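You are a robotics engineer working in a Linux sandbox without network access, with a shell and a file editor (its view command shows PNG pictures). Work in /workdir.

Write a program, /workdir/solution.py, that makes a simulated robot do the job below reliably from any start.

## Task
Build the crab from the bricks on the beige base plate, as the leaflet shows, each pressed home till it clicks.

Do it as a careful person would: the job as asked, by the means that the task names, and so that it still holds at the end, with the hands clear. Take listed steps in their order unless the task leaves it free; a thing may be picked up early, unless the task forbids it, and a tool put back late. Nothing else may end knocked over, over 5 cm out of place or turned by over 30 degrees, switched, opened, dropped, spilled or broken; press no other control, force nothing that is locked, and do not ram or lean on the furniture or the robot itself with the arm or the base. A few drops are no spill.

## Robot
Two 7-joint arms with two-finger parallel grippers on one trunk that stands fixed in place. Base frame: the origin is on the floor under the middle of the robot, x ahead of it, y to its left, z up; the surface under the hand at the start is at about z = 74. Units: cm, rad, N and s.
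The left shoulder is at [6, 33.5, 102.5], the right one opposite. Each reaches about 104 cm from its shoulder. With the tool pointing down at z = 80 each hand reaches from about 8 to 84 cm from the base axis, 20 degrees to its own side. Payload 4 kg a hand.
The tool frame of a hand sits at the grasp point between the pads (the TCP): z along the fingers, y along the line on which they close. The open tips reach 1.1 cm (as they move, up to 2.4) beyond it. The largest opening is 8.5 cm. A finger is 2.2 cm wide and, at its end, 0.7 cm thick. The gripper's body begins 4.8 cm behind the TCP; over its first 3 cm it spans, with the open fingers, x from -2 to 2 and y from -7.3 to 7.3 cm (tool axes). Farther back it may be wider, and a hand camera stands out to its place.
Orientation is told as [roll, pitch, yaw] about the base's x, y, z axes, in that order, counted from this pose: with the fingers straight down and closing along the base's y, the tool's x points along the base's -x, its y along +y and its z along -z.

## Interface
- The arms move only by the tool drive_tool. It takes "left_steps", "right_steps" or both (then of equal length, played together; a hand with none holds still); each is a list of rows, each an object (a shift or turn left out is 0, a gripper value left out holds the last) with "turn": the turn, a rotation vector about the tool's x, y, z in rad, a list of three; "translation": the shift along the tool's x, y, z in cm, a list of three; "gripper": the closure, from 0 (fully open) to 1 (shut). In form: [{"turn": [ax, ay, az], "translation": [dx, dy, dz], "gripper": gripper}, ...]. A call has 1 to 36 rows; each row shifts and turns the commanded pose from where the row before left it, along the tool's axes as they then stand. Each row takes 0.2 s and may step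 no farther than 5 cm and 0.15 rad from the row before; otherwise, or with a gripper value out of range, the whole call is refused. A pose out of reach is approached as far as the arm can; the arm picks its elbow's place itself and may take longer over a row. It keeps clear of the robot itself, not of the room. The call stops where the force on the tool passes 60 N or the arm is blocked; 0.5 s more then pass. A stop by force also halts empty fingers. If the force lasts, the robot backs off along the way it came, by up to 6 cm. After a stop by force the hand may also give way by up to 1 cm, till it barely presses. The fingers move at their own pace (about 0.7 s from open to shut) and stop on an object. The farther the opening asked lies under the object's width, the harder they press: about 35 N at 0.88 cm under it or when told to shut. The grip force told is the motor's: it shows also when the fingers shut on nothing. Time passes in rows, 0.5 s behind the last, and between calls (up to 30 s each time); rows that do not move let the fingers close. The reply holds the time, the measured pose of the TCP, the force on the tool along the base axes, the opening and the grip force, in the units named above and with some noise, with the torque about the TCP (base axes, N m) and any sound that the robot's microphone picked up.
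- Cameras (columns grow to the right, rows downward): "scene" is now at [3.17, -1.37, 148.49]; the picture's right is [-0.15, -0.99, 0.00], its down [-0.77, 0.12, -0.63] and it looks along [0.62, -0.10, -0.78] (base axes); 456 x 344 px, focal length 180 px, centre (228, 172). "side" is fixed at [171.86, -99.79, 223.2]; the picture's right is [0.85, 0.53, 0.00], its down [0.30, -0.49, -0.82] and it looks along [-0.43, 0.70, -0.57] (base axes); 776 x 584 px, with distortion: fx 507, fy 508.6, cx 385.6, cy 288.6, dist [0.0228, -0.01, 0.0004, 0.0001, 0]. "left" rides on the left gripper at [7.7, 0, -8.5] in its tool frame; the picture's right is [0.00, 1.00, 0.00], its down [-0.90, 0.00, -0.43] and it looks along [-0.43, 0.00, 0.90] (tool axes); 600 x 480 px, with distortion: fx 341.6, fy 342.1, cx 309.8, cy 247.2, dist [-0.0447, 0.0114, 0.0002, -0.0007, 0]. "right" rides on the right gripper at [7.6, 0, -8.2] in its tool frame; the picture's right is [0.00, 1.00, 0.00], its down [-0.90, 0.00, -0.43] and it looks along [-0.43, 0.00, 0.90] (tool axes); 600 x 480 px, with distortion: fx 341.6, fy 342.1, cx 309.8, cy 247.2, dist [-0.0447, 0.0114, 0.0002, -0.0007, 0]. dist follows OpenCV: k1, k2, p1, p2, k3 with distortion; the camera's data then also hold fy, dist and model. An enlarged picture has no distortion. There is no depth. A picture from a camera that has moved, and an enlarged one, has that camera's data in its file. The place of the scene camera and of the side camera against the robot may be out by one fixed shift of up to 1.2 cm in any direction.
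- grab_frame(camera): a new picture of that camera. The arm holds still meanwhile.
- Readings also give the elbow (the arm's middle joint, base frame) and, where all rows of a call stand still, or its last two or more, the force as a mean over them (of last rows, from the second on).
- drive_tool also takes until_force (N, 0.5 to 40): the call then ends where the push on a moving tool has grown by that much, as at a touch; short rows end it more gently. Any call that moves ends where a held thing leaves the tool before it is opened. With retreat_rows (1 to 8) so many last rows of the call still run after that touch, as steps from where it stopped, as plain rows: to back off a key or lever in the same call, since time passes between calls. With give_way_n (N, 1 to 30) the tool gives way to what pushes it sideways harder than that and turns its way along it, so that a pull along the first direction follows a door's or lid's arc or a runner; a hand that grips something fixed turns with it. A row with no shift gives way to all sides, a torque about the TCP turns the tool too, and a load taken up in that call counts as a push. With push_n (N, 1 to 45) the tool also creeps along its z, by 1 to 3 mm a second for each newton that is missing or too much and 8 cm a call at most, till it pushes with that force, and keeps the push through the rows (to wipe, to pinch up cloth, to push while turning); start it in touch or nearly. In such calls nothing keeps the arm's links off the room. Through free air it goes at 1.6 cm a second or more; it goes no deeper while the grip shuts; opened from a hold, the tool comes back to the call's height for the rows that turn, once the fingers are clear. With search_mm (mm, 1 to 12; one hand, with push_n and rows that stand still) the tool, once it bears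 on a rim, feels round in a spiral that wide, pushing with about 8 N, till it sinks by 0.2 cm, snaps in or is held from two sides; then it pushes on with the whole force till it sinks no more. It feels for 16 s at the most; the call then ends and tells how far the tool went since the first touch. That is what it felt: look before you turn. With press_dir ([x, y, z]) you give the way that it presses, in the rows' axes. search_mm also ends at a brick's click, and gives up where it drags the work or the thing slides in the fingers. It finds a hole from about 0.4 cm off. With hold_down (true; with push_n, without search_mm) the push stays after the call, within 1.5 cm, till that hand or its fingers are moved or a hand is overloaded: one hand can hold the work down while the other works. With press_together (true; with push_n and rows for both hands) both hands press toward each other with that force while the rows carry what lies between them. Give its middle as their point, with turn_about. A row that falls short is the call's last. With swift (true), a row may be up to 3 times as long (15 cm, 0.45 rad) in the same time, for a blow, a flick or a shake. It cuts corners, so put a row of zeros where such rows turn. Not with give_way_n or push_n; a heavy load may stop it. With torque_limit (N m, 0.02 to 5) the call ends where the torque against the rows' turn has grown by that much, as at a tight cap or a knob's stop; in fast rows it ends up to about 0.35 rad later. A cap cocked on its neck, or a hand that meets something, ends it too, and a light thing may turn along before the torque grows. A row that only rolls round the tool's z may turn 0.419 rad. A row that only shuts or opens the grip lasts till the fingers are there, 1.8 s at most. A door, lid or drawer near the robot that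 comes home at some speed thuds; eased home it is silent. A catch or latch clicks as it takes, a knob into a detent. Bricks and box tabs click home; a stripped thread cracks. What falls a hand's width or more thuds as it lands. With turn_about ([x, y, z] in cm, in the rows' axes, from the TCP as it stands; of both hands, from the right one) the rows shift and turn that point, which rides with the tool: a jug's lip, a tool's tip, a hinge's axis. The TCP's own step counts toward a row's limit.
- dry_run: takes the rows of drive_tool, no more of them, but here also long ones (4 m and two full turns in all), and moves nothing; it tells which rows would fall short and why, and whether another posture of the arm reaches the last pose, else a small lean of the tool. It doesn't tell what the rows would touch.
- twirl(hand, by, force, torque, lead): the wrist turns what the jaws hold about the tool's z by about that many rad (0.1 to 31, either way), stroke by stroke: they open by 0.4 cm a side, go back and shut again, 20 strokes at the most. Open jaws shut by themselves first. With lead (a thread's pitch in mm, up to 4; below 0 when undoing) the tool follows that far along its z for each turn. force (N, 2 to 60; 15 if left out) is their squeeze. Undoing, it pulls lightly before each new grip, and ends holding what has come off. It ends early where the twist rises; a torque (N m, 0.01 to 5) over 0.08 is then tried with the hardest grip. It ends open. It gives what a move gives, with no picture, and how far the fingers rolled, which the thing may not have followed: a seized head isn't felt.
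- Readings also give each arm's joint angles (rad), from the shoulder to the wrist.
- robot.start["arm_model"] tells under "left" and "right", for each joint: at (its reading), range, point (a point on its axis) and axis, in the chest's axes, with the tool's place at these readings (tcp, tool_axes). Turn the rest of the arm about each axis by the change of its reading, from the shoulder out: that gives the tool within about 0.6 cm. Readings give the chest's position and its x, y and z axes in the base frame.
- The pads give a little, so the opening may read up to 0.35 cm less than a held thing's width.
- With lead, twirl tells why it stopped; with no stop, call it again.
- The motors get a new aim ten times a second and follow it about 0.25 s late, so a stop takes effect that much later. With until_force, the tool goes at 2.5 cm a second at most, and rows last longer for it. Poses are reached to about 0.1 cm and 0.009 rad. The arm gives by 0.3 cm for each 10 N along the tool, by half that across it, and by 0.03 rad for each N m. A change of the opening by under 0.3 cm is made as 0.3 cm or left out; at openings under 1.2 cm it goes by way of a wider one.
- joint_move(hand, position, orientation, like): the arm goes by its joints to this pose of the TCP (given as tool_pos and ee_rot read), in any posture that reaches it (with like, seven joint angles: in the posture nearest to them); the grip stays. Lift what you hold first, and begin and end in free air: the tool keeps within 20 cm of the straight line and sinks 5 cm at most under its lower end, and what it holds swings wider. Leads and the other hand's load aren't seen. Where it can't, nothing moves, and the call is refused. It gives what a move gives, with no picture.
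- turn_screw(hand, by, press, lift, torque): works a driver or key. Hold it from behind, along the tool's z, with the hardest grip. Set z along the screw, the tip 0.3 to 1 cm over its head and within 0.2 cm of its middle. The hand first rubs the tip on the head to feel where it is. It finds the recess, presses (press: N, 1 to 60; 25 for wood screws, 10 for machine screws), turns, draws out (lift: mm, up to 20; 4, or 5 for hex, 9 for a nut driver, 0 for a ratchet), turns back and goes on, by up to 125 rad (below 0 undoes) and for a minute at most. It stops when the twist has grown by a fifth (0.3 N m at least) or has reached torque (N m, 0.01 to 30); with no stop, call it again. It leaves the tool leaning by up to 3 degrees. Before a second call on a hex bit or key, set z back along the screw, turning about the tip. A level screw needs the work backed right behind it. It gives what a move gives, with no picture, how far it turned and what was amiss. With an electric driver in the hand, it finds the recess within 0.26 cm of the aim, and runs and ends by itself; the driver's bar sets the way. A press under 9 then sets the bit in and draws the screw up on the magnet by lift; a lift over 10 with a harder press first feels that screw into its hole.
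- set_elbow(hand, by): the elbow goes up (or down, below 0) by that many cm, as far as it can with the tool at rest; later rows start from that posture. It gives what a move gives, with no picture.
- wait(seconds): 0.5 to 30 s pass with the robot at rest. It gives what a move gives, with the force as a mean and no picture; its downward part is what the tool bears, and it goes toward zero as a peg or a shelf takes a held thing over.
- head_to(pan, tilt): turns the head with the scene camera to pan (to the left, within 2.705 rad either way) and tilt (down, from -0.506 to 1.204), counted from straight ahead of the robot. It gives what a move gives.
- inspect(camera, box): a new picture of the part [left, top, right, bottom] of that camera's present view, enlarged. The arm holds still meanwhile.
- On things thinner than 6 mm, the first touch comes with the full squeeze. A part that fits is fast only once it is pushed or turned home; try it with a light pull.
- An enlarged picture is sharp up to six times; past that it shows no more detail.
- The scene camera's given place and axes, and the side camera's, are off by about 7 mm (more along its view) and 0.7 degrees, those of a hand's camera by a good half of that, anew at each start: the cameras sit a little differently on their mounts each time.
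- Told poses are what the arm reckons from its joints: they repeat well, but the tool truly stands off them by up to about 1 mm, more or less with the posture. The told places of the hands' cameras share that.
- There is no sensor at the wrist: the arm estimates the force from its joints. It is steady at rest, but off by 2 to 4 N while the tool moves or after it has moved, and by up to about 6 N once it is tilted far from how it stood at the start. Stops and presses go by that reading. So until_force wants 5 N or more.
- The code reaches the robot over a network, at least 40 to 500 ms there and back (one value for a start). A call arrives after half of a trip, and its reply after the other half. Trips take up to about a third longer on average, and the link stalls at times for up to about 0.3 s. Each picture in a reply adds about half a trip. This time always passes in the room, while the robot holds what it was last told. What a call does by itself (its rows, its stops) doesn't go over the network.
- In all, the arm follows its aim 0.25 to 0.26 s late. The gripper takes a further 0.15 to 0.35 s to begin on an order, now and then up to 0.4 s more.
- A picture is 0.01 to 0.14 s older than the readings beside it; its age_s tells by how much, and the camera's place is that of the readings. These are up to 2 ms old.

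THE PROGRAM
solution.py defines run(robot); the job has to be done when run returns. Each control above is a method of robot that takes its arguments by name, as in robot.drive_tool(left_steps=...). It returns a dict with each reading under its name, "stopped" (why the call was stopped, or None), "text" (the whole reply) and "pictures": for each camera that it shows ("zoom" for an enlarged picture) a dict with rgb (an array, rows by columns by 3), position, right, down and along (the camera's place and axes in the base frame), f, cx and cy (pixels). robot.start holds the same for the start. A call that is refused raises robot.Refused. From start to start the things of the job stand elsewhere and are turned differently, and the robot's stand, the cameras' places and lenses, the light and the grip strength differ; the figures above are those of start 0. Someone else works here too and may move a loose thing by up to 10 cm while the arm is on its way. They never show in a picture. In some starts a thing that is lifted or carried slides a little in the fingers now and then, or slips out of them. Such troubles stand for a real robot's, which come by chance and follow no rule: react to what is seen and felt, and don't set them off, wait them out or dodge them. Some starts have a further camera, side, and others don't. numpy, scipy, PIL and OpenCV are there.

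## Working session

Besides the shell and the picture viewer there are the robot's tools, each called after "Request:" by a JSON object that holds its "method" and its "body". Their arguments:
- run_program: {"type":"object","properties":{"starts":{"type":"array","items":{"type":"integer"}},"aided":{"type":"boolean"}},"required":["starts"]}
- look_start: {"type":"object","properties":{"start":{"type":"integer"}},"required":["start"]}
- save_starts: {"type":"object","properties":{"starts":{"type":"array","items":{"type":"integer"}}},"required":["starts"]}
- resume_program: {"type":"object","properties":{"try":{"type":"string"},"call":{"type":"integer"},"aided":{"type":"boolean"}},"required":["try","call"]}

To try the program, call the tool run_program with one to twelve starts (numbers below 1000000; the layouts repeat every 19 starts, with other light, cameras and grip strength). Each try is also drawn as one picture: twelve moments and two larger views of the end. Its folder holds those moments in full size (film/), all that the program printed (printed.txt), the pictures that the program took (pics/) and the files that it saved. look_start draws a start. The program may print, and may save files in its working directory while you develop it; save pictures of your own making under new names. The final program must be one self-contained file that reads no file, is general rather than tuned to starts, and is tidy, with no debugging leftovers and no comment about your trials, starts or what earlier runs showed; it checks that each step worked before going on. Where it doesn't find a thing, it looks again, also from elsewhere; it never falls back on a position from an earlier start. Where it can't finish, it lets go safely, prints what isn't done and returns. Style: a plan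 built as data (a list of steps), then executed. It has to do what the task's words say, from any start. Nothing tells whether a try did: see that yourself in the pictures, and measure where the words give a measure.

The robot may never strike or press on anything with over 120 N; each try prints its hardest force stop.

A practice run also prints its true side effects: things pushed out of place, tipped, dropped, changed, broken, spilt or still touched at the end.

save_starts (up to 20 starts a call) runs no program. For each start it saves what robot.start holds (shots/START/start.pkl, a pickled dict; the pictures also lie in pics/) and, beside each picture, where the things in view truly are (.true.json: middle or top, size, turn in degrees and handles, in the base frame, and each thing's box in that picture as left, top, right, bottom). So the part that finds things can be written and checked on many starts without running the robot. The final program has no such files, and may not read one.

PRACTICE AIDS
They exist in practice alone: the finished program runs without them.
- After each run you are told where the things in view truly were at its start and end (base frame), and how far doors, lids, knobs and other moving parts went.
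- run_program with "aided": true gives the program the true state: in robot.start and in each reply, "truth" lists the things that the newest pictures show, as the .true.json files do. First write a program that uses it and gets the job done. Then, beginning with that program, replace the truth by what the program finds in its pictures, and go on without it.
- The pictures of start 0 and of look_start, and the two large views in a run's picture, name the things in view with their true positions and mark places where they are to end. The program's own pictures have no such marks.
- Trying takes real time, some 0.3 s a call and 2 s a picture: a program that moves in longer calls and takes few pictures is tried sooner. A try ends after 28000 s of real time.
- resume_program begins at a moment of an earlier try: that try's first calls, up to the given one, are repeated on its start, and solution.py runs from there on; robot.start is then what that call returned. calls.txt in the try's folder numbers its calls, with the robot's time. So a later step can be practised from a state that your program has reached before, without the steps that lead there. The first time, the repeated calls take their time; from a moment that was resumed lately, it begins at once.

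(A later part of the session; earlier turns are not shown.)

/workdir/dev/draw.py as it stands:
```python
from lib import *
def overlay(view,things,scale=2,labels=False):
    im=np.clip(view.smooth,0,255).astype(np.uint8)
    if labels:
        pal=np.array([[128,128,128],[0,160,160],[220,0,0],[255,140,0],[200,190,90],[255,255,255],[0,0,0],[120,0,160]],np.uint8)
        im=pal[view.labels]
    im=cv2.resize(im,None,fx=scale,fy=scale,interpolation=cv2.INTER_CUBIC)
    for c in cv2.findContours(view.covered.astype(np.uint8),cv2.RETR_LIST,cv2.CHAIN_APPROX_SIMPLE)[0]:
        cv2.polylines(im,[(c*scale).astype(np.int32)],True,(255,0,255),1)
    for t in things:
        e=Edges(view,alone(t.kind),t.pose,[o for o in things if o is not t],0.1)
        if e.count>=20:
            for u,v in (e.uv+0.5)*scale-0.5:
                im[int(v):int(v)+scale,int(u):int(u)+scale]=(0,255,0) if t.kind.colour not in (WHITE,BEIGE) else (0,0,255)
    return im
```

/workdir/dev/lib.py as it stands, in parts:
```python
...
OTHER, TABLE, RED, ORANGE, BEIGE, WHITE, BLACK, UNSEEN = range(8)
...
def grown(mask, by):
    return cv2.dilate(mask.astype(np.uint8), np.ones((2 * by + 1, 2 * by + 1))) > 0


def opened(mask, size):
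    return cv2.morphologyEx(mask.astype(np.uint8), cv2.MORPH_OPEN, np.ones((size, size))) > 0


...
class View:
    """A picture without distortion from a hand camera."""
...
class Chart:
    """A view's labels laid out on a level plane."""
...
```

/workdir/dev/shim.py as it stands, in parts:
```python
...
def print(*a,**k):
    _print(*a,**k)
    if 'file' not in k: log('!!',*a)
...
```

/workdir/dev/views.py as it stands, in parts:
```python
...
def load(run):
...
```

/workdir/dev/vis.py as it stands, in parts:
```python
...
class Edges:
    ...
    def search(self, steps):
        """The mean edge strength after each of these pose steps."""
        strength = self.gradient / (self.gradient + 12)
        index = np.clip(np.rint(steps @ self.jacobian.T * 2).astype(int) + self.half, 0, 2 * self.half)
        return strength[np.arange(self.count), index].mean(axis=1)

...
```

Request:
{"method": "run_program", "body": {"starts": [300,301,302,303,304,305]}}

```text
start 300: the program ran to its end; ended at 1207 s after 621 calls; force stops 0; side effects: none; picture: runs/039_start300/film.png
truly, at the start (base frame, cm): beige base plate middle [73.8, -10.3, 74.5], turned -106.0 degrees; white two-by-four brick middle [72.6, 28.7, 75.2], turned 95.0 degrees; white two-by-four brick middle [72.6, 11.3, 75.2], turned -90.0 degrees; red two-by-three sloped brick middle [59.2, -42.9, 75.2], turned -88.0 degrees; red two-by-three sloped brick middle [78.9, 16.7, 75.2], turned -118.0 degrees; red two-by-three sloped brick middle [78.4, -34.9, 75.2], turned 105.0 degrees; red two-by-three sloped brick middle [75.5, -48.6, 75.2], turned -85.0 degrees; orange two-by-four brick middle [86.6, 9.5, 75.2], turned -80.0 degrees; orange two-by-four brick middle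 [56.4, 7.2, 75.2], turned 81.0 degrees; orange two-by-two sloped brick middle [52.8, -26.0, 75.2], turned 116.0 degrees; orange two-by-two sloped brick middle [71.8, 19.4, 75.2], turned -87.0 degrees; red two-by-six brick middle [71.1, -30.4, 75.2], turned -99.0 degrees; red two-by-six brick middle [65.0, -33.3, 75.2], turned -90.0 degrees; red two-by-six brick middle [66.5, 15.4, 75.2], turned -90.0 degrees; red two-by-four brick middle [87.6, 24.3, 75.2], turned 121.0 degrees; red two-by-four sloped brick middle [63.5, 27.6, 75.2], turned -21.0 degrees
truly, at the end (base frame, cm): beige base plate middle [61.5, -13.3, 74.5], turned -107.0 degrees; white two-by-four brick middle [67.6, -15.2, 75.8], turned 73.0 degrees; white two-by-four brick middle [61.5, -13.3, 75.8], turned -107.0 degrees; red two-by-three sloped brick middle [59.8, -18.6, 75.8], turned -107.0 degrees; red two-by-three sloped brick middle [65.9, -20.5, 75.8], turned -107.0 degrees; red two-by-three sloped brick middle [63.2, -7.9, 75.8], turned 73.0 degrees; red two-by-three sloped brick middle [69.3, -9.8, 75.8], turned 73.0 degrees; orange two-by-four brick middle [55.5, -16.4, 75.8], turned -17.0 degrees; orange two-by-four brick middle [58.3, -7.3, 75.8], turned -17.0 degrees; orange two-by-two sloped brick middle [56.8, -6.8, 77.7], turned 163.0 degrees; orange two-by-two sloped brick middle [53.9, -15.9, 77.7], turned 163.0 degrees; red two-by-six brick middle [64.5, -14.2, 77.7], turned -17.0 degrees; red two-by-six brick middle [65.5, -11.2, 77.7], turned -17.0 degrees; red two-by-six brick middle [63.6, -17.3, 77.7], turned -17.0 degrees; red two-by-four brick middle [66.1, -14.7, 79.6], turned 163.0 degrees; red two-by-four sloped brick middle [65.1, -17.8, 79.7], turned -107.0 degrees

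start 301: the program ran to its end; ended at 1113 s after 631 calls; force stops 0; side effects: none; picture: runs/039_start301/film.png
truly, at the start (base frame, cm): beige base plate middle [70.8, -9.9, 74.5], turned -67.0 degrees; white two-by-four brick middle [71.6, 28.7, 75.2], turned 87.0 degrees; white two-by-four brick middle [71.1, 10.0, 75.2], turned -98.0 degrees; red two-by-three sloped brick middle [53.6, -44.5, 75.2], turned -67.0 degrees; red two-by-three sloped brick middle [78.5, 19.8, 75.2], turned -61.0 degrees; red two-by-three sloped brick middle [78.1, -33.2, 75.2], turned 122.0 degrees; red two-by-three sloped brick middle [61.2, -45.8, 75.2], turned -65.0 degrees; orange two-by-four brick middle [77.3, 9.2, 75.2], turned -69.0 degrees; orange two-by-four brick middle [54.1, 0.0, 75.2], turned 99.0 degrees; orange two-by-two sloped brick middle [58.9, -31.6, 75.2], turned 105.0 degrees; orange two-by-two sloped brick middle [71.0, 18.6, 75.2], turned -80.0 degrees; red two-by-six brick middle [72.3, -33.9, 75.2], turned -89.0 degrees; red two-by-six brick middle [64.4, -29.4, 75.2], turned -92.0 degrees; red two-by-six brick middle [65.4, 16.4, 75.2], turned -86.0 degrees; red two-by-four brick middle [87.5, 24.7, 75.2], turned 122.0 degrees; red two-by-four sloped brick middle [65.5, 26.4, 75.2], turned 5.0 degrees
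truly, at the end (base frame, cm): beige base plate middle [59.7, -12.0, 74.5], turned -72.0 degrees; white two-by-four brick middle [65.8, -10.0, 75.8], turned 108.0 degrees; white two-by-four brick middle [59.7, -12.0, 75.8], turned -72.0 degrees; red two-by-three sloped brick middle [64.0, -4.6, 75.8], turned 108.0 degrees; red two-by-three sloped brick middle [61.5, -17.3, 75.8], turned -72.0 degrees; red two-by-three sloped brick middle [67.6, -15.3, 75.8], turned -72.0 degrees; red two-by-three sloped brick middle [58.0, -6.6, 75.8], turned 108.0 degrees; orange two-by-four brick middle [56.7, -18.0, 75.8], turned -162.0 degrees; orange two-by-four brick middle [53.7, -8.9, 75.8], turned 18.0 degrees; orange two-by-two sloped brick middle [55.1, -18.5, 77.7], turned -162.0 degrees; orange two-by-two sloped brick middle [52.1, -9.4, 77.7], turned -162.0 degrees; red two-by-six brick middle [62.8, -11.0, 77.7], turned 18.0 degrees; red two-by-six brick middle [61.8, -7.9, 77.7], turned -162.0 degrees; red two-by-six brick middle [63.8, -14.0, 77.7], turned -162.0 degrees; red two-by-four brick middle [64.3, -10.5, 79.6], turned 18.0 degrees; red two-by-four sloped brick middle [65.3, -13.5, 79.7], turned -72.0 degrees
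trying again, as the red 2x4 brick slipped out of the fingers

start 302: the program ran to its end; ended at 1296 s after 632 calls; force stops 0; side effects: none; picture: runs/039_start302/film.png
truly, at the start (base frame, cm): beige base plate middle [67.7, -14.6, 74.5], turned -84.0 degrees; white two-by-four brick middle [71.4, 27.5, 75.2], turned 91.0 degrees; white two-by-four brick middle [69.4, 2.1, 75.2], turned -80.0 degrees; red two-by-three sloped brick middle [55.5, -47.0, 75.2], turned -118.0 degrees; red two-by-three sloped brick middle [80.0, 18.1, 75.2], turned -78.0 degrees; red two-by-three sloped brick middle [78.0, -34.1, 75.2], turned 109.0 degrees; red two-by-three sloped brick middle [63.1, -48.1, 75.2], turned -78.0 degrees; orange two-by-four brick middle [77.2, 1.2, 75.2], turned -64.0 degrees; orange two-by-four brick middle [56.0, 0.6, 75.2], turned 88.0 degrees; orange two-by-two sloped brick middle [55.1, -29.6, 75.2], turned 88.0 degrees; orange two-by-two sloped brick middle [78.6, 9.2, 75.2], turned -74.0 degrees; red two-by-six brick middle [71.3, -31.6, 75.2], turned -88.0 degrees; red two-by-six brick middle [64.6, -33.2, 75.2], turned -88.0 degrees; red two-by-six brick middle [65.6, 16.0, 75.2], turned -101.0 degrees; red two-by-four brick middle [82.4, 28.3, 75.2], turned 124.0 degrees; red two-by-four sloped brick middle [63.3, 28.8, 75.2], turned -1.0 degrees
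truly, at the end (base frame, cm): beige base plate middle [56.6, -15.9, 74.5], turned -79.0 degrees; white two-by-four brick middle [62.9, -14.7, 75.8], turned -79.0 degrees; white two-by-four brick middle [56.6, -15.9, 75.8], turned -79.0 degrees; red two-by-three sloped brick middle [61.9, -9.2, 75.8], turned 101.0 degrees; red two-by-three sloped brick middle [57.7, -21.4, 75.8], turned -79.0 degrees; red two-by-three sloped brick middle [64.0, -20.2, 75.8], turned -79.0 degrees; red two-by-three sloped brick middle [55.6, -10.4, 75.8], turned 101.0 degrees; orange two-by-four brick middle [52.8, -21.5, 75.8], turned 11.0 degrees; orange two-by-four brick middle [51.0, -12.1, 75.8], turned 11.0 degrees; orange two-by-two sloped brick middle [49.4, -12.4, 77.7], turned -169.0 degrees; orange two-by-two sloped brick middle [51.3, -21.8, 77.7], turned -169.0 degrees; red two-by-six brick middle [59.2, -12.1, 77.7], turned 11.0 degrees; red two-by-six brick middle [59.8, -15.3, 77.7], turned 11.0 degrees; red two-by-six brick middle [60.4, -18.4, 77.7], turned -169.0 degrees; red two-by-four brick middle [61.3, -15.0, 79.7], turned -169.0 degrees; red two-by-four sloped brick middle [62.0, -18.1, 79.7], turned -79.0 degrees
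trying again, as the table was not to be felt
trying again, as the white 2x4 brick slipped out of the fingers
trying again, as the red 2x3 sloped brick slipped out of the fingers

start 303: the program ran to its end; ended at 1230 s after 627 calls; force stops 0; side effects: none; picture: runs/039_start303/film.png
truly, at the start (base frame, cm): beige base plate middle [69.5, -14.0, 74.5], turned -125.0 degrees; white two-by-four brick middle [84.3, 19.2, 75.2], turned 79.0 degrees; white two-by-four brick middle [71.2, 11.3, 75.2], turned -61.0 degrees; red two-by-three sloped brick middle [67.7, -50.6, 75.2], turned -68.0 degrees; red two-by-three sloped brick middle [78.1, 20.1, 75.2], turned -114.0 degrees; red two-by-three sloped brick middle [80.9, -33.5, 75.2], turned 91.0 degrees; red two-by-three sloped brick middle [60.6, -44.9, 75.2], turned -88.0 degrees; orange two-by-four brick middle [79.4, 8.8, 75.2], turned -87.0 degrees; orange two-by-four brick middle [60.2, 10.6, 75.2], turned 78.0 degrees; orange two-by-two sloped brick middle [54.8, -30.2, 75.2], turned 97.0 degrees; orange two-by-two sloped brick middle [70.3, 18.7, 75.2], turned -83.0 degrees; red two-by-six brick middle [71.7, -33.2, 75.2], turned -88.0 degrees; red two-by-six brick middle [64.6, -34.0, 75.2], turned -101.0 degrees; red two-by-six brick middle [52.1, 12.7, 75.2], turned -93.0 degrees; red two-by-four brick middle [78.6, 28.8, 75.2], turned 96.0 degrees; red two-by-four sloped brick middle [71.7, 28.6, 75.2], turned 9.0 degrees
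truly, at the end (base frame, cm): beige base plate middle [61.3, -14.4, 74.5], turned -132.0 degrees; white two-by-four brick middle [61.3, -14.4, 75.8], turned 48.0 degrees; white two-by-four brick middle [66.1, -18.7, 75.8], turned -132.0 degrees; red two-by-three sloped brick middle [65.0, -10.3, 75.8], turned 48.0 degrees; red two-by-three sloped brick middle [57.6, -18.6, 75.8], turned -132.0 degrees; red two-by-three sloped brick middle [62.4, -22.9, 75.8], turned -132.0 degrees; red two-by-three sloped brick middle [69.8, -14.5, 75.8], turned 48.0 degrees; orange two-by-four brick middle [54.5, -14.9, 75.8], turned 138.0 degrees; orange two-by-four brick middle [60.9, -7.7, 75.8], turned 138.0 degrees; orange two-by-two sloped brick middle [59.7, -6.6, 77.7], turned 138.0 degrees; orange two-by-two sloped brick middle [53.3, -13.8, 77.7], turned 138.0 degrees; red two-by-six brick middle [65.8, -14.2, 77.7], turned -42.0 degrees; red two-by-six brick middle [63.7, -16.6, 77.7], turned -42.0 degrees; red two-by-six brick middle [61.5, -19.0, 77.7], turned -42.0 degrees; red two-by-four brick middle [64.9, -17.6, 79.6], turned 138.0 degrees; red two-by-four sloped brick middle [62.7, -20.0, 79.7], turned -132.0 degrees
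trying again, as the white 2x4 brick is not where it was seen

start 304: the program ran to its end; ended at 1151 s after 636 calls; force stops 0; side effects: none; picture: runs/039_start304/film.png
truly, at the start (base frame, cm): beige base plate middle [73.2, -11.6, 74.5], turned -109.0 degrees; white two-by-four brick middle [71.0, 26.3, 75.2], turned 82.0 degrees; white two-by-four brick middle [72.0, 11.1, 75.2], turned -96.0 degrees; red two-by-three sloped brick middle [71.3, -50.0, 75.2], turned -76.0 degrees; red two-by-three sloped brick middle [79.3, 17.2, 75.2], turned -66.0 degrees; red two-by-three sloped brick middle [75.0, -30.1, 75.2], turned 60.0 degrees; red two-by-three sloped brick middle [60.7, -46.5, 75.2], turned -77.0 degrees; orange two-by-four brick middle [78.0, 8.6, 75.2], turned -74.0 degrees; orange two-by-four brick middle [55.0, 8.3, 75.2], turned 96.0 degrees; orange two-by-two sloped brick middle [54.8, -30.0, 75.2], turned 73.0 degrees; orange two-by-two sloped brick middle [71.1, 19.5, 75.2], turned -89.0 degrees; red two-by-six brick middle [83.6, -29.7, 75.2], turned -86.0 degrees; red two-by-six brick middle [66.8, -33.1, 75.2], turned -84.0 degrees; red two-by-six brick middle [65.4, 15.8, 75.2], turned -85.0 degrees; red two-by-four brick middle [87.2, 26.6, 75.2], turned 66.0 degrees; red two-by-four sloped brick middle [64.6, 28.3, 75.2], turned -10.0 degrees
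truly, at the end (base frame, cm): beige base plate middle [60.4, -11.7, 74.5], turned -110.0 degrees; white two-by-four brick middle [66.4, -13.9, 75.8], turned 70.0 degrees; white two-by-four brick middle [60.4, -11.7, 75.8], turned -110.0 degrees; red two-by-three sloped brick middle [64.4, -19.1, 75.8], turned -110.0 degrees; red two-by-three sloped brick middle [58.4, -16.9, 75.8], turned -110.0 degrees; red two-by-three sloped brick middle [68.3, -8.6, 75.8], turned 70.0 degrees; red two-by-three sloped brick middle [62.3, -6.4, 75.8], turned 70.0 degrees; orange two-by-four brick middle [54.2, -14.5, 75.8], turned -20.0 degrees; orange two-by-four brick middle [57.5, -5.5, 75.8], turned 160.0 degrees; orange two-by-two sloped brick middle [56.0, -5.0, 77.7], turned 160.0 degrees; orange two-by-two sloped brick middle [52.7, -14.0, 77.7], turned 160.0 degrees; red two-by-six brick middle [62.3, -15.8, 77.7], turned -20.0 degrees; red two-by-six brick middle [63.4, -12.8, 77.7], turned -20.0 degrees; red two-by-six brick middle [64.4, -9.8, 77.7], turned 160.0 degrees; red two-by-four brick middle [64.9, -13.3, 79.6], turned -20.0 degrees; red two-by-four sloped brick middle [63.8, -16.3, 79.6], turned -110.0 degrees
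trying again, as the fingers missed the red 2x3 sloped brick
trying again, as the red 2x3 sloped brick is not where it was seen

start 305: the program ran to its end; ended at 1324 s after 620 calls; force stops 0; side effects: none; picture: runs/039_start305/film.png
truly, at the start (base frame, cm): beige base plate middle [66.4, -10.5, 74.5], turned -64.0 degrees; white two-by-four brick middle [70.9, 30.0, 75.2], turned 71.0 degrees; white two-by-four brick middle [71.6, 9.9, 75.2], turned -94.0 degrees; red two-by-three sloped brick middle [61.9, -52.0, 75.2], turned -82.0 degrees; red two-by-three sloped brick middle [76.4, 20.5, 75.2], turned -98.0 degrees; red two-by-three sloped brick middle [78.5, -33.5, 75.2], turned 121.0 degrees; red two-by-three sloped brick middle [63.9, -43.0, 75.2], turned -89.0 degrees; orange two-by-four brick middle [80.2, 8.8, 75.2], turned -86.0 degrees; orange two-by-four brick middle [59.6, 11.2, 75.2], turned 103.0 degrees; orange two-by-two sloped brick middle [55.0, -26.6, 75.2], turned 94.0 degrees; orange two-by-two sloped brick middle [71.3, 18.5, 75.2], turned -90.0 degrees; red two-by-six brick middle [70.6, -33.1, 75.2], turned -86.0 degrees; red two-by-six brick middle [63.8, -33.0, 75.2], turned -89.0 degrees; red two-by-six brick middle [66.5, 16.4, 75.2], turned -88.0 degrees; red two-by-four brick middle [84.3, 22.1, 75.2], turned 57.0 degrees; red two-by-four sloped brick middle [64.4, 30.8, 75.2], turned -9.0 degrees
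truly, at the end (base frame, cm): beige base plate middle [62.0, -10.6, 74.5], turned -64.0 degrees; white two-by-four brick middle [67.8, -7.8, 75.8], turned 116.0 degrees; white two-by-four brick middle [62.0, -10.6, 75.8], turned 116.0 degrees; red two-by-three sloped brick middle [59.6, -5.5, 75.8], turned 116.0 degrees; red two-by-three sloped brick middle [64.5, -15.7, 75.8], turned -64.0 degrees; red two-by-three sloped brick middle [70.2, -12.9, 75.8], turned -64.0 degrees; red two-by-three sloped brick middle [65.4, -2.8, 75.8], turned 116.0 degrees; orange two-by-four brick middle [59.8, -17.0, 75.8], turned 26.0 degrees; orange two-by-four brick middle [55.6, -8.3, 75.8], turned 26.0 degrees; orange two-by-two sloped brick middle [54.2, -9.0, 77.7], turned -155.0 degrees; orange two-by-two sloped brick middle [58.3, -17.7, 77.7], turned -155.0 degrees; red two-by-six brick middle [63.5, -6.3, 77.7], turned 26.0 degrees; red two-by-six brick middle [64.9, -9.2, 77.7], turned -154.0 degrees; red two-by-six brick middle [66.3, -12.1, 77.7], turned -154.0 degrees; red two-by-four brick middle [66.4, -8.5, 79.6], turned 26.0 degrees; red two-by-four sloped brick middle [67.8, -11.4, 79.6], turned -64.0 degrees
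```

```bash
cd /workdir; head -c 1500 runs/039_start302/calls.txt; echo; tail -5 runs/039_start302/calls.txt; for r in runs/039_*; do echo $r $(grep -c click $r/calls.txt) $(ls $r/pics/*zoom.png | tail -1); done
```

```text
1 0.2 s grab_frame
2 1.3 s drive_tool
3 17.3 s joint_move
4 17.6 s grab_frame
5 20.2 s drive_tool
6 21.8 s drive_tool
7 22.1 s inspect
8 26.5 s drive_tool
9 28.4 s drive_tool
10 28.7 s inspect
11 34.0 s drive_tool
12 37.3 s drive_tool
13 39.4 s drive_tool
14 39.6 s inspect
15 45.5 s drive_tool
16 45.8 s inspect
17 52.0 s drive_tool
18 52.2 s inspect
19 70.3 s drive_tool
20 72.7 s drive_tool
21 75.3 s drive_tool
22 78.2 s drive_tool
23 78.5 s inspect
24 83.3 s drive_tool
25 83.7 s inspect
26 88.8 s drive_tool
27 89.1 s inspect
28 92.0 s drive_tool
29 92.2 s inspect
30 96.3 s drive_tool
31 103.7 s drive_tool
32 104.0 s inspect
33 107.1 s drive_tool
34 107.4 s inspect
35 110.6 s drive_tool
36 110.8 s inspect
37 114.0 s drive_tool
38 114.5 s inspect
39 118.2 s drive_tool
40 120.8 s drive_tool
41 124.1 s drive_tool
42 126.2 s drive_tool
43 126.5 s inspect
44 132.0 s drive_tool
45 132.2 s inspect
46 137.4 s drive_tool
47 137.6 s inspect
48 150.8 s drive_tool
49 151.1 s inspect
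50 154.9 s drive_tool
51 155.1 s inspect
52 159.1 s drive_tool
53 159.4 s inspect
54 163.0 s drive_tool
55 163.2 s inspect
56 167.2 s drive_tool
57 168.8 s drive_tool
58 169.1 s inspect
59 172.5 s drive_tool
60 172.8 s inspect
61 176.2 s drive_tool
62 176.5 s inspect
63 180.1 s drive_tool
64 180.3 s inspect
65 185.5 s drive_tool
66 185.8 s inspect
67 188.4 s drive_tool
68 190.4 s drive_tool
69 192.5 s drive_tool
70 196.4 s drive_tool
71 198.7 s drive_tool
72 200.7 s drive_tool
73 203.5 s drive_tool
74 206.4 s
628 1290.9 s drive_tool
629 1291.2 s inspect
630 1293.0 s drive_tool
631 1293.3 s inspect
632 1296.2 s drive_tool
runs/039_start300 0 runs/039_start300/pics/676_zoom.png
runs/039_start301 0 runs/039_start301/pics/684_zoom.png
runs/039_start302 0 runs/039_start302/pics/686_zoom.png
runs/039_start303 0 runs/039_start303/pics/681_zoom.png
runs/039_start304 0 runs/039_start304/pics/690_zoom.png
runs/039_start305 0 runs/039_start305/pics/675_zoom.png
```

```bash
cd /workdir && cat > dev/ends.py <<'EOF'
# mosaic of the last close views of runs
import sys,glob,re
from PIL import Image, ImageDraw
runs=sys.argv[1:]
W,H=600,480; cols=3
im=Image.new('RGB',(W*cols,H*((len(runs)+cols-1)//cols)))
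for i,r in enumerate(runs):
    p=sorted(glob.glob(r+'/pics/*_zoom.png'),key=lambda s:int(re.search(r'(\d+)_zoom',s).group(1)))[-1]
    t=Image.open(p).convert('RGB').resize((W,H)); ImageDraw.Draw(t).text((5,5),r,fill='yellow')
    im.paste(t,(W*(i%cols),H*(i//cols)))
im.save('dev/a.png')
EOF
python dev/ends.py runs/039_*
```

```text
(no output)
```

View /workdir/dev/a.png

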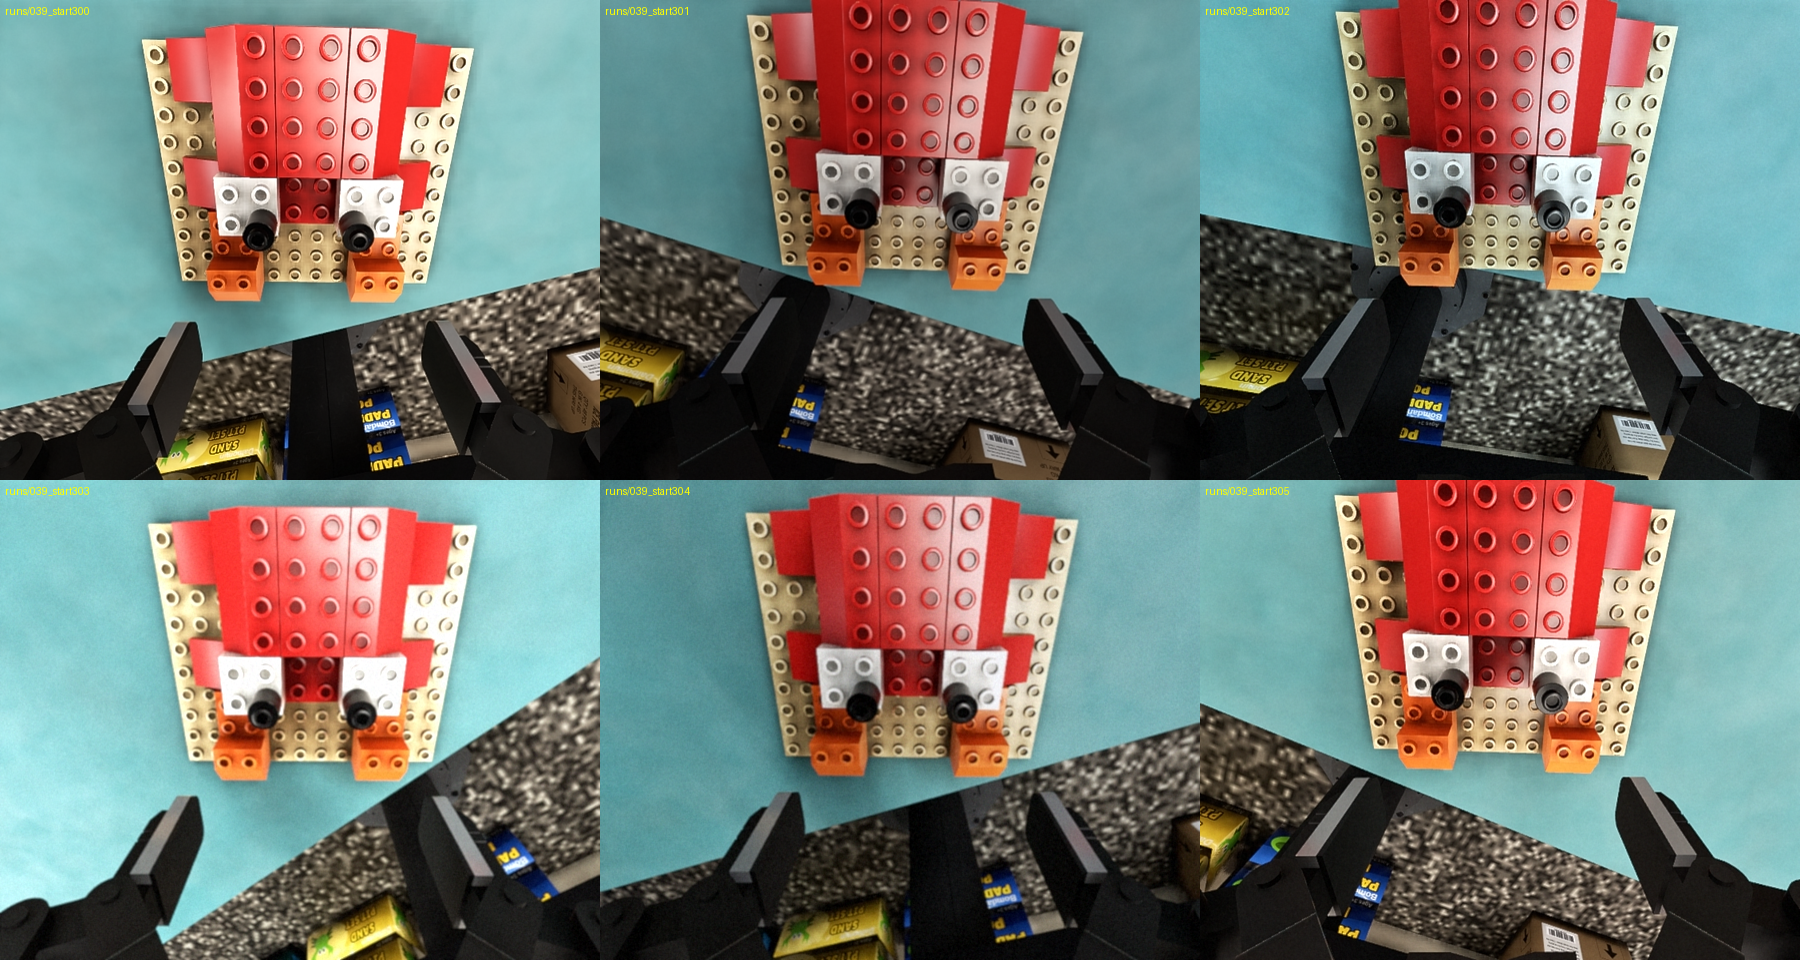

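```bash
cd /workdir && cat dev/views.py | head -40; cat runs/039_start302/pics/686_zoom.json | head -c 600; ls runs/039_start302/pics | wc -l; ls runs/039_start302/pics | head -20
```

```text
import sys,json,glob; sys.path.insert(0,'/workdir/dev')
from draw import *; from sheet import sheet
ALLK={k.name:k for k in KINDS}
def load(run):
    out={}
    lines=open(run+'/views.txt').readlines()
    files=sorted(glob.glob(run+'/pics/*_zoom.json'),key=lambda f:int(f.split('/')[-1].split('_')[0]))[-len(lines):]
    assert len(files)==len(lines),(len(files),len(lines))
    for line,file in zip(lines,files):
        n,name,width,table,mount,corr,built,work,held=eval(line,{"np":np})
        out[n]=dict(n=n,name=name,width=width,table=table,mount=np.array(mount),corr=np.array(corr),built=built,work=None if work is None else np.array(work),held=held and Thing(ALLK[held[0]],np.array(held[1])),file=file)
    return out
def view_of(d):
    f=d['file']
    p=json.load(open(f)); p['rgb']=cv2.imread(f[:-4]+'png')[...,::-1]
    v=View(p,d['mount'],d['corr'],hand_hulls(d['width'],0.12 if np.any(d['corr']!=np.eye(4)) else 0.6)); v.rgb=p['rgb']
    return v
def parts_of(d): return alone(PLATE)+[Thing(s.kind,seat_of(s)) for s in PLAN[:d['built']]]
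if __name__=='__main__':
    import os; os.system('rm -f /workdir/dev/a.png')
    D=load(sys.argv[1]); ims=[]
    for n in map(int,sys.argv[2:]):
        d=D[n]; v=view_of(d); th=[]
        if d['work'] is not None: th+=placed(parts_of(d),d['work'])
        if d['held']: th.append(Thing(d['held'].kind,v.tool@d['held'].pose))
        ims.append(overlay(v,th,1) if len(sys.argv)>6 else cv2.resize(overlay(v,th,2),None,fx=.75,fy=.75,interpolation=cv2.INTER_AREA))
    sheet(ims,2 if len(ims)<5 else 3,'/workdir/dev/a.png')
{"position": [61.13, -15.04, 96.53], "right": [0.2276, -0.9738, -0.0011], "down": [-0.8778, -0.2056, 0.4326], "along": [-0.4215, -0.0975, -0.9016], "f": 327.4, "cx": 309.2, "cy": 246.8, "age_s": 0.033}326
000_left.json
000_left.png
000_right.json
000_right.png
000_scene.json
000_scene.png
000_side.json
000_side.png
001_right.json
001_right.png
005_left.json
005_left.png
008_zoom.json
008_zoom.png
012_zoom.json
012_zoom.png
018_zoom.json
018_zoom.png
021_zoom.json
021_zoom.png
```

```bash
cd /workdir && cat > dev/t35.py <<'EOF'
import sys,json,glob; sys.path.insert(0,'/workdir/dev')
from lib import *
run=sys.argv[1]
files=sorted(glob.glob(run+'/pics/*_zoom.json'),key=lambda f:int(f.split('/')[-1].split('_')[0]))
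last=None
for f in files[::int(sys.argv[2])]:
    p=json.load(open(f)); p['rgb']=cv2.imread(f[:-4]+'png')[...,::-1]
    v=View(p,np.eye(4),np.eye(4),[[(0,0,-50),(1,0,-50),(0,1,-50),(0,0,-51)]])
    ch=Chart(v,74.7,(40,-35),(45,45),0.25)
    m=opened(ch.labels==BEIGE,3)
    if m.sum()*0.0625>40:
        pts=np.argwhere(m)[:,::-1]*0.25+(40,-35)
        n,idx,st,_=cv2.connectedComponentsWithStats(grown(m,8).astype(np.uint8))
        big=1+st[1:,4].argmax(); pts=np.argwhere(m&(idx==big))[:,::-1]*0.25+(40,-35)
        (cx,cy),(w,h),a=cv2.minAreaRect(pts.astype(np.float32))
        if abs(max(w,h)-19.2)<1.2 and abs(min(w,h)-16)<1.2: print(f.split('/')[-1],'%.1f %.1f  %.0f'%(cx,cy,a))
EOF
python dev/t35.py runs/039_start302 1
```

```text
031_zoom.json 57.2 -15.2  6
066_zoom.json 57.3 -15.2  6
113_zoom.json 58.2 -14.2  5
141_zoom.json 58.1 -14.1  7
```

Request:
{"method": "run_program", "body": {"starts": [306,307,308,309,310,311]}}

```text
start 306: the program ran to its end; ended at 1977 s after 848 calls; force stops 0; side effects: none; picture: runs/040_start306/film.png
truly, at the start (base frame, cm): beige base plate middle [75.0, -11.2, 74.5], turned -116.0 degrees; white two-by-four brick middle [70.9, 29.6, 75.2], turned 103.0 degrees; white two-by-four brick middle [71.0, 7.5, 75.2], turned -76.0 degrees; red two-by-three sloped brick middle [53.7, -48.9, 75.2], turned -64.0 degrees; red two-by-three sloped brick middle [78.1, 21.8, 75.2], turned -104.0 degrees; red two-by-three sloped brick middle [79.7, -28.8, 75.2], turned 85.0 degrees; red two-by-three sloped brick middle [61.1, -44.4, 75.2], turned -91.0 degrees; orange two-by-four brick middle [81.9, 9.4, 75.2], turned -76.0 degrees; orange two-by-four brick middle [55.2, 5.1, 75.2], turned 70.0 degrees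; orange two-by-two sloped brick middle [59.7, -36.2, 75.2], turned 47.0 degrees; orange two-by-two sloped brick middle [71.4, 16.0, 75.2], turned -68.0 degrees; red two-by-six brick middle [72.0, -31.9, 75.2], turned -85.0 degrees; red two-by-six brick middle [66.2, -33.0, 75.2], turned -94.0 degrees; red two-by-six brick middle [64.7, 9.4, 75.2], turned -82.0 degrees; red two-by-four brick middle [91.0, 17.8, 75.2], turned 86.0 degrees; red two-by-four sloped brick middle [64.7, 25.1, 75.2], turned 6.0 degrees
truly, at the end (base frame, cm): beige base plate middle [62.2, -11.8, 74.5], turned -128.0 degrees; white two-by-four brick middle [62.2, -11.8, 75.8], turned 52.0 degrees; white two-by-four brick middle [67.3, -15.7, 75.8], turned -128.0 degrees; red two-by-three sloped brick middle [65.7, -7.4, 75.8], turned 52.0 degrees; red two-by-three sloped brick middle [70.5, 30.0, 75.2], turned -120.0 degrees; red two-by-three sloped brick middle [63.9, -20.1, 75.8], turned -128.0 degrees; red two-by-three sloped brick middle [70.7, -11.3, 75.8], turned 52.0 degrees; orange two-by-four brick middle [81.9, 9.4, 75.2], turned -76.0 degrees; orange two-by-four brick middle [55.2, 5.1, 75.2], turned 70.0 degrees; orange two-by-two sloped brick middle [59.7, -36.2, 75.2], turned 47.0 degrees; orange two-by-two sloped brick middle [71.4, 16.0, 75.2], turned -68.0 degrees; red two-by-six brick middle [72.0, -31.9, 75.2], turned -85.0 degrees; red two-by-six brick middle [66.2, -33.0, 75.2], turned -94.0 degrees; red two-by-six brick middle [64.7, 9.4, 75.2], turned -82.0 degrees; red two-by-four brick middle [91.0, 17.8, 75.2], turned 86.0 degrees; red two-by-four sloped brick middle [64.7, 25.1, 75.2], turned 6.0 degrees
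trying again, as the left camera showed too little to steer by
trying again, as the white 2x4 brick is not where it was seen
trying again, as the white 2x4 brick is not where it was seen
trying again, as the white 2x4 brick is not where it was seen
trying again, as the white 2x4 brick is not where it was seen
trying again, as the white 2x4 brick is not where it was seen
trying again, as the white 2x4 brick is not where it was seen
trying again, as the white 2x4 brick is not where it was seen
trying again, as the white 2x4 brick is not where it was seen
trying again, as the white 2x4 brick is not where it was seen
trying again, as the white 2x4 brick is not where it was seen
trying again, as the white 2x4 brick is not where it was seen
trying again, as the white 2x4 brick is not where it was seen
trying again, as the white 2x4 brick is not where it was seen
trying again, as the white 2x4 brick is not where it was seen
trying again, as the white 2x4 brick is not where it was seen
trying again, as the red 2x3 sloped brick is not where it was seen
trying again, as the red 2x3 sloped brick is not where it was seen
trying again, as the red 2x3 sloped brick is not where it was seen
trying again, as the red 2x3 sloped brick is not where it was seen
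trying again, as the red 2x3 sloped brick is not where it was seen
trying again, as the red 2x3 sloped brick is not where it was seen
trying again, as the red 2x3 sloped brick is not where it was seen
trying again, as the red 2x3 sloped brick is not where it was seen
trying again, as the red 2x3 sloped brick is not where it was seen
trying again, as the red 2x3 sloped brick is not where it was seen
trying again, as the red 2x3 sloped brick is not where it was seen
trying again, as the red 2x3 sloped brick is not where it was seen
giving up, as the same step failed 12 times
not done: the red 2x3 sloped brick of step 4
not done: the orange 2x4 brick of step 5
not done: the orange 2x4 brick of step 5
not done: the orange 2x2 sloped brick of step 6
not done: the orange 2x2 sloped brick of step 6
not done: the red 2x6 brick of step 7
not done: the red 2x6 brick of step 8
not done: the red 2x6 brick of step 8
not done: the red 2x4 brick of step 9
not done: the red 2x4 sloped brick of step 10
not done: the red 2x4 sloped brick of step 10
not done: the white 2x2 brick of step 11
not done: the white 2x2 brick of step 11
not done: the black round brick of step 12
not done: the black round brick of step 12

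start 307: the program ran to its end; ended at 1029 s after 601 calls; force stops 0; side effects: none; picture: runs/040_start307/film.png
truly, at the start (base frame, cm): beige base plate middle [71.3, -13.4, 74.5], turned -112.0 degrees; white two-by-four brick middle [71.1, 28.9, 75.2], turned 81.0 degrees; white two-by-four brick middle [71.8, 8.1, 75.2], turned -80.0 degrees; red two-by-three sloped brick middle [66.5, -51.6, 75.2], turned -74.0 degrees; red two-by-three sloped brick middle [87.8, 14.3, 75.2], turned -89.0 degrees; red two-by-three sloped brick middle [81.4, -34.0, 75.2], turned 69.0 degrees; red two-by-three sloped brick middle [60.3, -46.2, 75.2], turned -105.0 degrees; orange two-by-four brick middle [81.0, 4.1, 75.2], turned -70.0 degrees; orange two-by-four brick middle [55.8, 4.0, 75.2], turned 76.0 degrees; orange two-by-two sloped brick middle [53.6, -30.8, 75.2], turned 98.0 degrees; orange two-by-two sloped brick middle [72.8, 21.0, 75.2], turned -106.0 degrees; red two-by-six brick middle [71.5, -32.3, 75.2], turned -87.0 degrees; red two-by-six brick middle [65.8, -31.6, 75.2], turned -89.0 degrees; red two-by-six brick middle [64.7, 9.6, 75.2], turned -94.0 degrees; red two-by-four brick middle [89.0, 25.3, 75.2], turned 128.0 degrees; red two-by-four sloped brick middle [62.9, 29.7, 75.2], turned -2.0 degrees
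truly, at the end (base frame, cm): beige base plate middle [63.2, -14.1, 74.5], turned -116.0 degrees; white two-by-four brick middle [68.9, -16.9, 75.8], turned 64.0 degrees; white two-by-four brick middle [63.2, -14.1, 75.8], turned -116.0 degrees; red two-by-three sloped brick middle [65.7, -9.0, 75.8], turned 64.0 degrees; red two-by-three sloped brick middle [60.7, -19.1, 75.8], turned -116.0 degrees; red two-by-three sloped brick middle [66.4, -21.9, 75.8], turned -116.0 degrees; red two-by-three sloped brick middle [71.4, -11.9, 75.8], turned 64.0 degrees; orange two-by-four brick middle [56.7, -16.2, 75.8], turned -26.0 degrees; orange two-by-four brick middle [61.0, -7.6, 75.8], turned 154.0 degrees; orange two-by-two sloped brick middle [59.6, -6.9, 77.7], turned 154.0 degrees; orange two-by-two sloped brick middle [55.3, -15.5, 77.7], turned 154.0 degrees; red two-by-six brick middle [67.5, -12.6, 77.7], turned -26.0 degrees; red two-by-six brick middle [66.0, -15.5, 77.7], turned -26.0 degrees; red two-by-six brick middle [64.6, -18.3, 77.7], turned -26.0 degrees; red two-by-four brick middle [67.5, -16.2, 79.6], turned 154.0 degrees; red two-by-four sloped brick middle [66.1, -19.1, 79.6], turned -116.0 degrees

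start 308: the program ran to its end; ended at 1239 s after 620 calls; force stops 0; side effects: none; picture: runs/040_start308/film.png
truly, at the start (base frame, cm): beige base plate middle [68.2, -11.6, 74.5], turned -117.0 degrees; white two-by-four brick middle [72.6, 25.7, 75.2], turned 81.0 degrees; white two-by-four brick middle [65.2, 7.1, 75.2], turned -103.0 degrees; red two-by-three sloped brick middle [61.2, -50.8, 75.2], turned -86.0 degrees; red two-by-three sloped brick middle [85.8, 9.6, 75.2], turned -115.0 degrees; red two-by-three sloped brick middle [78.0, -29.9, 75.2], turned 100.0 degrees; red two-by-three sloped brick middle [64.7, -43.0, 75.2], turned -93.0 degrees; orange two-by-four brick middle [78.6, 8.2, 75.2], turned -68.0 degrees; orange two-by-four brick middle [52.8, 1.7, 75.2], turned 94.0 degrees; orange two-by-two sloped brick middle [56.2, -29.8, 75.2], turned 104.0 degrees; orange two-by-two sloped brick middle [76.3, 17.2, 75.2], turned -70.0 degrees; red two-by-six brick middle [72.2, -32.7, 75.2], turned -92.0 degrees; red two-by-six brick middle [64.4, -33.5, 75.2], turned -80.0 degrees; red two-by-six brick middle [64.7, 17.0, 75.2], turned -90.0 degrees; red two-by-four brick middle [91.5, 24.0, 75.2], turned 93.0 degrees; red two-by-four sloped brick middle [64.7, 29.3, 75.2], turned -26.0 degrees
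truly, at the end (base frame, cm): beige base plate middle [62.7, -13.5, 74.5], turned -119.0 degrees; white two-by-four brick middle [62.7, -13.5, 75.8], turned 61.0 degrees; white two-by-four brick middle [68.3, -16.6, 75.8], turned -119.0 degrees; red two-by-three sloped brick middle [65.4, -8.6, 75.8], turned 61.0 degrees; red two-by-three sloped brick middle [60.0, -18.4, 75.8], turned -119.0 degrees; red two-by-three sloped brick middle [65.6, -21.5, 75.8], turned -119.0 degrees; red two-by-three sloped brick middle [71.0, -11.8, 75.8], turned 61.0 degrees; orange two-by-four brick middle [56.2, -15.4, 75.8], turned -29.0 degrees; orange two-by-four brick middle [60.9, -7.0, 75.8], turned 151.0 degrees; orange two-by-two sloped brick middle [59.5, -6.2, 77.7], turned 151.0 degrees; orange two-by-two sloped brick middle [54.8, -14.6, 77.7], turned 151.0 degrees; red two-by-six brick middle [67.1, -12.3, 77.7], turned -29.0 degrees; red two-by-six brick middle [65.5, -15.1, 77.7], turned -29.0 degrees; red two-by-six brick middle [64.0, -17.9, 77.7], turned -29.0 degrees; red two-by-four brick middle [66.9, -15.9, 79.6], turned 151.0 degrees; red two-by-four sloped brick middle [65.4, -18.7, 79.7], turned -119.0 degrees

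start 309: the program ran to its end; ended at 1092 s after 609 calls; force stops 0; side effects: none; picture: runs/040_start309/film.png
truly, at the start (base frame, cm): beige base plate middle [72.7, -10.3, 74.5], turned -121.0 degrees; white two-by-four brick middle [84.8, 14.6, 75.2], turned 94.0 degrees; white two-by-four brick middle [71.9, 11.6, 75.2], turned -96.0 degrees; red two-by-three sloped brick middle [54.7, -48.3, 75.2], turned -120.0 degrees; red two-by-three sloped brick middle [79.2, 17.6, 75.2], turned -86.0 degrees; red two-by-three sloped brick middle [79.5, -33.0, 75.2], turned 104.0 degrees; red two-by-three sloped brick middle [61.3, -42.5, 75.2], turned -94.0 degrees; orange two-by-four brick middle [77.7, 7.4, 75.2], turned -79.0 degrees; orange two-by-four brick middle [56.6, 9.2, 75.2], turned 85.0 degrees; orange two-by-two sloped brick middle [54.2, -23.4, 75.2], turned 75.0 degrees; orange two-by-two sloped brick middle [62.9, 22.3, 75.2], turned -91.0 degrees; red two-by-six brick middle [70.2, -33.1, 75.2], turned -91.0 degrees; red two-by-six brick middle [64.4, -30.0, 75.2], turned -100.0 degrees; red two-by-six brick middle [65.1, 12.4, 75.2], turned -72.0 degrees; red two-by-four brick middle [80.5, 26.9, 75.2], turned 79.0 degrees; red two-by-four sloped brick middle [64.5, 31.2, 75.2], turned -37.0 degrees
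truly, at the end (base frame, cm): beige base plate middle [60.6, -7.3, 74.5], turned -119.0 degrees; white two-by-four brick middle [60.6, -7.3, 75.8], turned 61.0 degrees; white two-by-four brick middle [66.3, -10.4, 75.8], turned -119.0 degrees; red two-by-three sloped brick middle [63.3, -2.4, 75.8], turned 61.0 degrees; red two-by-three sloped brick middle [58.0, -12.3, 75.8], turned -119.0 degrees; red two-by-three sloped brick middle [63.6, -15.3, 75.8], turned -119.0 degrees; red two-by-three sloped brick middle [68.9, -5.5, 75.8], turned 61.0 degrees; orange two-by-four brick middle [54.1, -9.3, 75.8], turned 151.0 degrees; orange two-by-four brick middle [58.7, -0.8, 75.8], turned 151.0 degrees; orange two-by-two sloped brick middle [57.3, -0.1, 77.7], turned 151.0 degrees; orange two-by-two sloped brick middle [52.7, -8.5, 77.7], turned 151.0 degrees; red two-by-six brick middle [65.0, -6.1, 77.7], turned -29.0 degrees; red two-by-six brick middle [63.5, -8.9, 77.7], turned -29.0 degrees; red two-by-six brick middle [61.9, -11.7, 77.7], turned -29.0 degrees; red two-by-four brick middle [64.9, -9.6, 79.6], turned 151.0 degrees; red two-by-four sloped brick middle [63.3, -12.5, 79.7], turned -119.0 degrees

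start 310: the program ran to its end; ended at 1541 s after 705 calls; force stops 0; side effects: none; picture: runs/040_start310/film.png
truly, at the start (base frame, cm): beige base plate middle [65.8, -11.0, 74.5], turned -88.0 degrees; white two-by-four brick middle [71.2, 27.8, 75.2], turned 85.0 degrees; white two-by-four brick middle [71.7, 11.1, 75.2], turned -91.0 degrees; red two-by-three sloped brick middle [58.9, -38.6, 75.2], turned -101.0 degrees; red two-by-three sloped brick middle [78.0, 18.7, 75.2], turned -94.0 degrees; red two-by-three sloped brick middle [78.4, -26.3, 75.2], turned 104.0 degrees; red two-by-three sloped brick middle [65.2, -38.9, 75.2], turned -76.0 degrees; orange two-by-four brick middle [84.6, 10.0, 75.2], turned -57.0 degrees; orange two-by-four brick middle [57.3, 6.2, 75.2], turned 61.0 degrees; orange two-by-two sloped brick middle [59.6, -28.0, 75.2], turned 64.0 degrees; orange two-by-two sloped brick middle [71.1, 19.7, 75.2], turned -98.0 degrees; red two-by-six brick middle [72.0, -31.1, 75.2], turned -91.0 degrees; red two-by-six brick middle [66.5, -28.0, 75.2], turned -94.0 degrees; red two-by-six brick middle [64.9, 14.6, 75.2], turned -75.0 degrees; red two-by-four brick middle [86.7, 20.2, 75.2], turned 107.0 degrees; red two-by-four sloped brick middle [63.8, 29.2, 75.2], turned 4.0 degrees
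truly, at the end (base frame, cm): beige base plate middle [54.5, -11.4, 74.5], turned -79.0 degrees; white two-by-four brick middle [60.7, -10.2, 75.8], turned 101.0 degrees; white two-by-four brick middle [54.5, -11.4, 75.8], turned -79.0 degrees; red two-by-three sloped brick middle [59.7, -4.7, 75.8], turned 101.0 degrees; red two-by-three sloped brick middle [55.5, -16.9, 75.8], turned -79.0 degrees; red two-by-three sloped brick middle [61.8, -15.7, 75.8], turned -79.0 degrees; red two-by-three sloped brick middle [53.4, -5.9, 75.8], turned 101.0 degrees; orange two-by-four brick middle [50.7, -17.0, 75.8], turned 11.0 degrees; orange two-by-four brick middle [48.8, -7.6, 75.8], turned 11.0 degrees; orange two-by-two sloped brick middle [47.3, -7.9, 77.7], turned -169.0 degrees; orange two-by-two sloped brick middle [49.1, -17.4, 77.7], turned -169.0 degrees; red two-by-six brick middle [57.0, -7.7, 77.7], turned -169.0 degrees; red two-by-six brick middle [57.6, -10.8, 77.7], turned 11.0 degrees; red two-by-six brick middle [58.2, -14.0, 77.7], turned -169.0 degrees; red two-by-four brick middle [59.2, -10.5, 79.7], turned -169.0 degrees; red two-by-four sloped brick middle [59.8, -13.7, 79.7], turned -79.0 degrees
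trying again, as the fingers missed the red 2x3 sloped brick
trying again, as the red 2x3 sloped brick is not where it was seen
trying again, as the red 2x6 brick slipped out of the fingers
trying again, as the base plate is not where it was seen

start 311: the program ran to its end; ended at 1211 s after 653 calls; force stops 0; side effects: none; picture: runs/040_start311/film.png
truly, at the start (base frame, cm): beige base plate middle [73.1, -12.8, 74.5], turned -80.0 degrees; white two-by-four brick middle [72.4, 27.1, 75.2], turned 79.0 degrees; white two-by-four brick middle [72.1, 8.2, 75.2], turned -93.0 degrees; red two-by-three sloped brick middle [66.0, -51.0, 75.2], turned -72.0 degrees; red two-by-three sloped brick middle [78.0, 15.3, 75.2], turned -63.0 degrees; red two-by-three sloped brick middle [82.4, -30.8, 75.2], turned 101.0 degrees; red two-by-three sloped brick middle [60.2, -42.3, 75.2], turned -117.0 degrees; orange two-by-four brick middle [81.0, 4.6, 75.2], turned -92.0 degrees; orange two-by-four brick middle [53.3, 4.8, 75.2], turned 60.0 degrees; orange two-by-two sloped brick middle [57.9, -33.7, 75.2], turned 71.0 degrees; orange two-by-two sloped brick middle [65.3, 22.6, 75.2], turned -128.0 degrees; red two-by-six brick middle [71.8, -32.9, 75.2], turned -80.0 degrees; red two-by-six brick middle [65.5, -30.7, 75.2], turned -94.0 degrees; red two-by-six brick middle [65.7, 8.5, 75.2], turned -76.0 degrees; red two-by-four brick middle [85.6, 19.1, 75.2], turned 103.0 degrees; red two-by-four sloped brick middle [65.8, 30.1, 75.2], turned 8.0 degrees
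truly, at the end (base frame, cm): beige base plate middle [62.1, -13.1, 74.5], turned -80.0 degrees; white two-by-four brick middle [62.1, -13.1, 75.8], turned 100.0 degrees; white two-by-four brick middle [68.4, -12.0, 75.8], turned -80.0 degrees; red two-by-three sloped brick middle [61.2, -7.6, 75.8], turned 100.0 degrees; red two-by-three sloped brick middle [69.4, -17.6, 75.8], turned -80.0 degrees; red two-by-three sloped brick middle [63.1, -18.6, 75.8], turned -80.0 degrees; red two-by-three sloped brick middle [67.5, -6.5, 75.8], turned 100.0 degrees; orange two-by-four brick middle [58.2, -18.6, 75.8], turned -170.0 degrees; orange two-by-four brick middle [56.6, -9.2, 75.8], turned 10.0 degrees; orange two-by-two sloped brick middle [56.6, -18.9, 77.7], turned -171.0 degrees; orange two-by-two sloped brick middle [55.0, -9.4, 77.7], turned -170.0 degrees; red two-by-six brick middle [64.7, -9.4, 77.7], turned 10.0 degrees; red two-by-six brick middle [65.3, -12.6, 77.7], turned 10.0 degrees; red two-by-six brick middle [65.8, -15.7, 77.7], turned 10.0 degrees; red two-by-four brick middle [66.8, -12.3, 79.7], turned -170.0 degrees; red two-by-four sloped brick middle [67.4, -15.5, 79.7], turned -80.0 degrees
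trying again, as the fingers missed the white 2x4 brick
trying again, as the white 2x4 brick is not where it was seen
```

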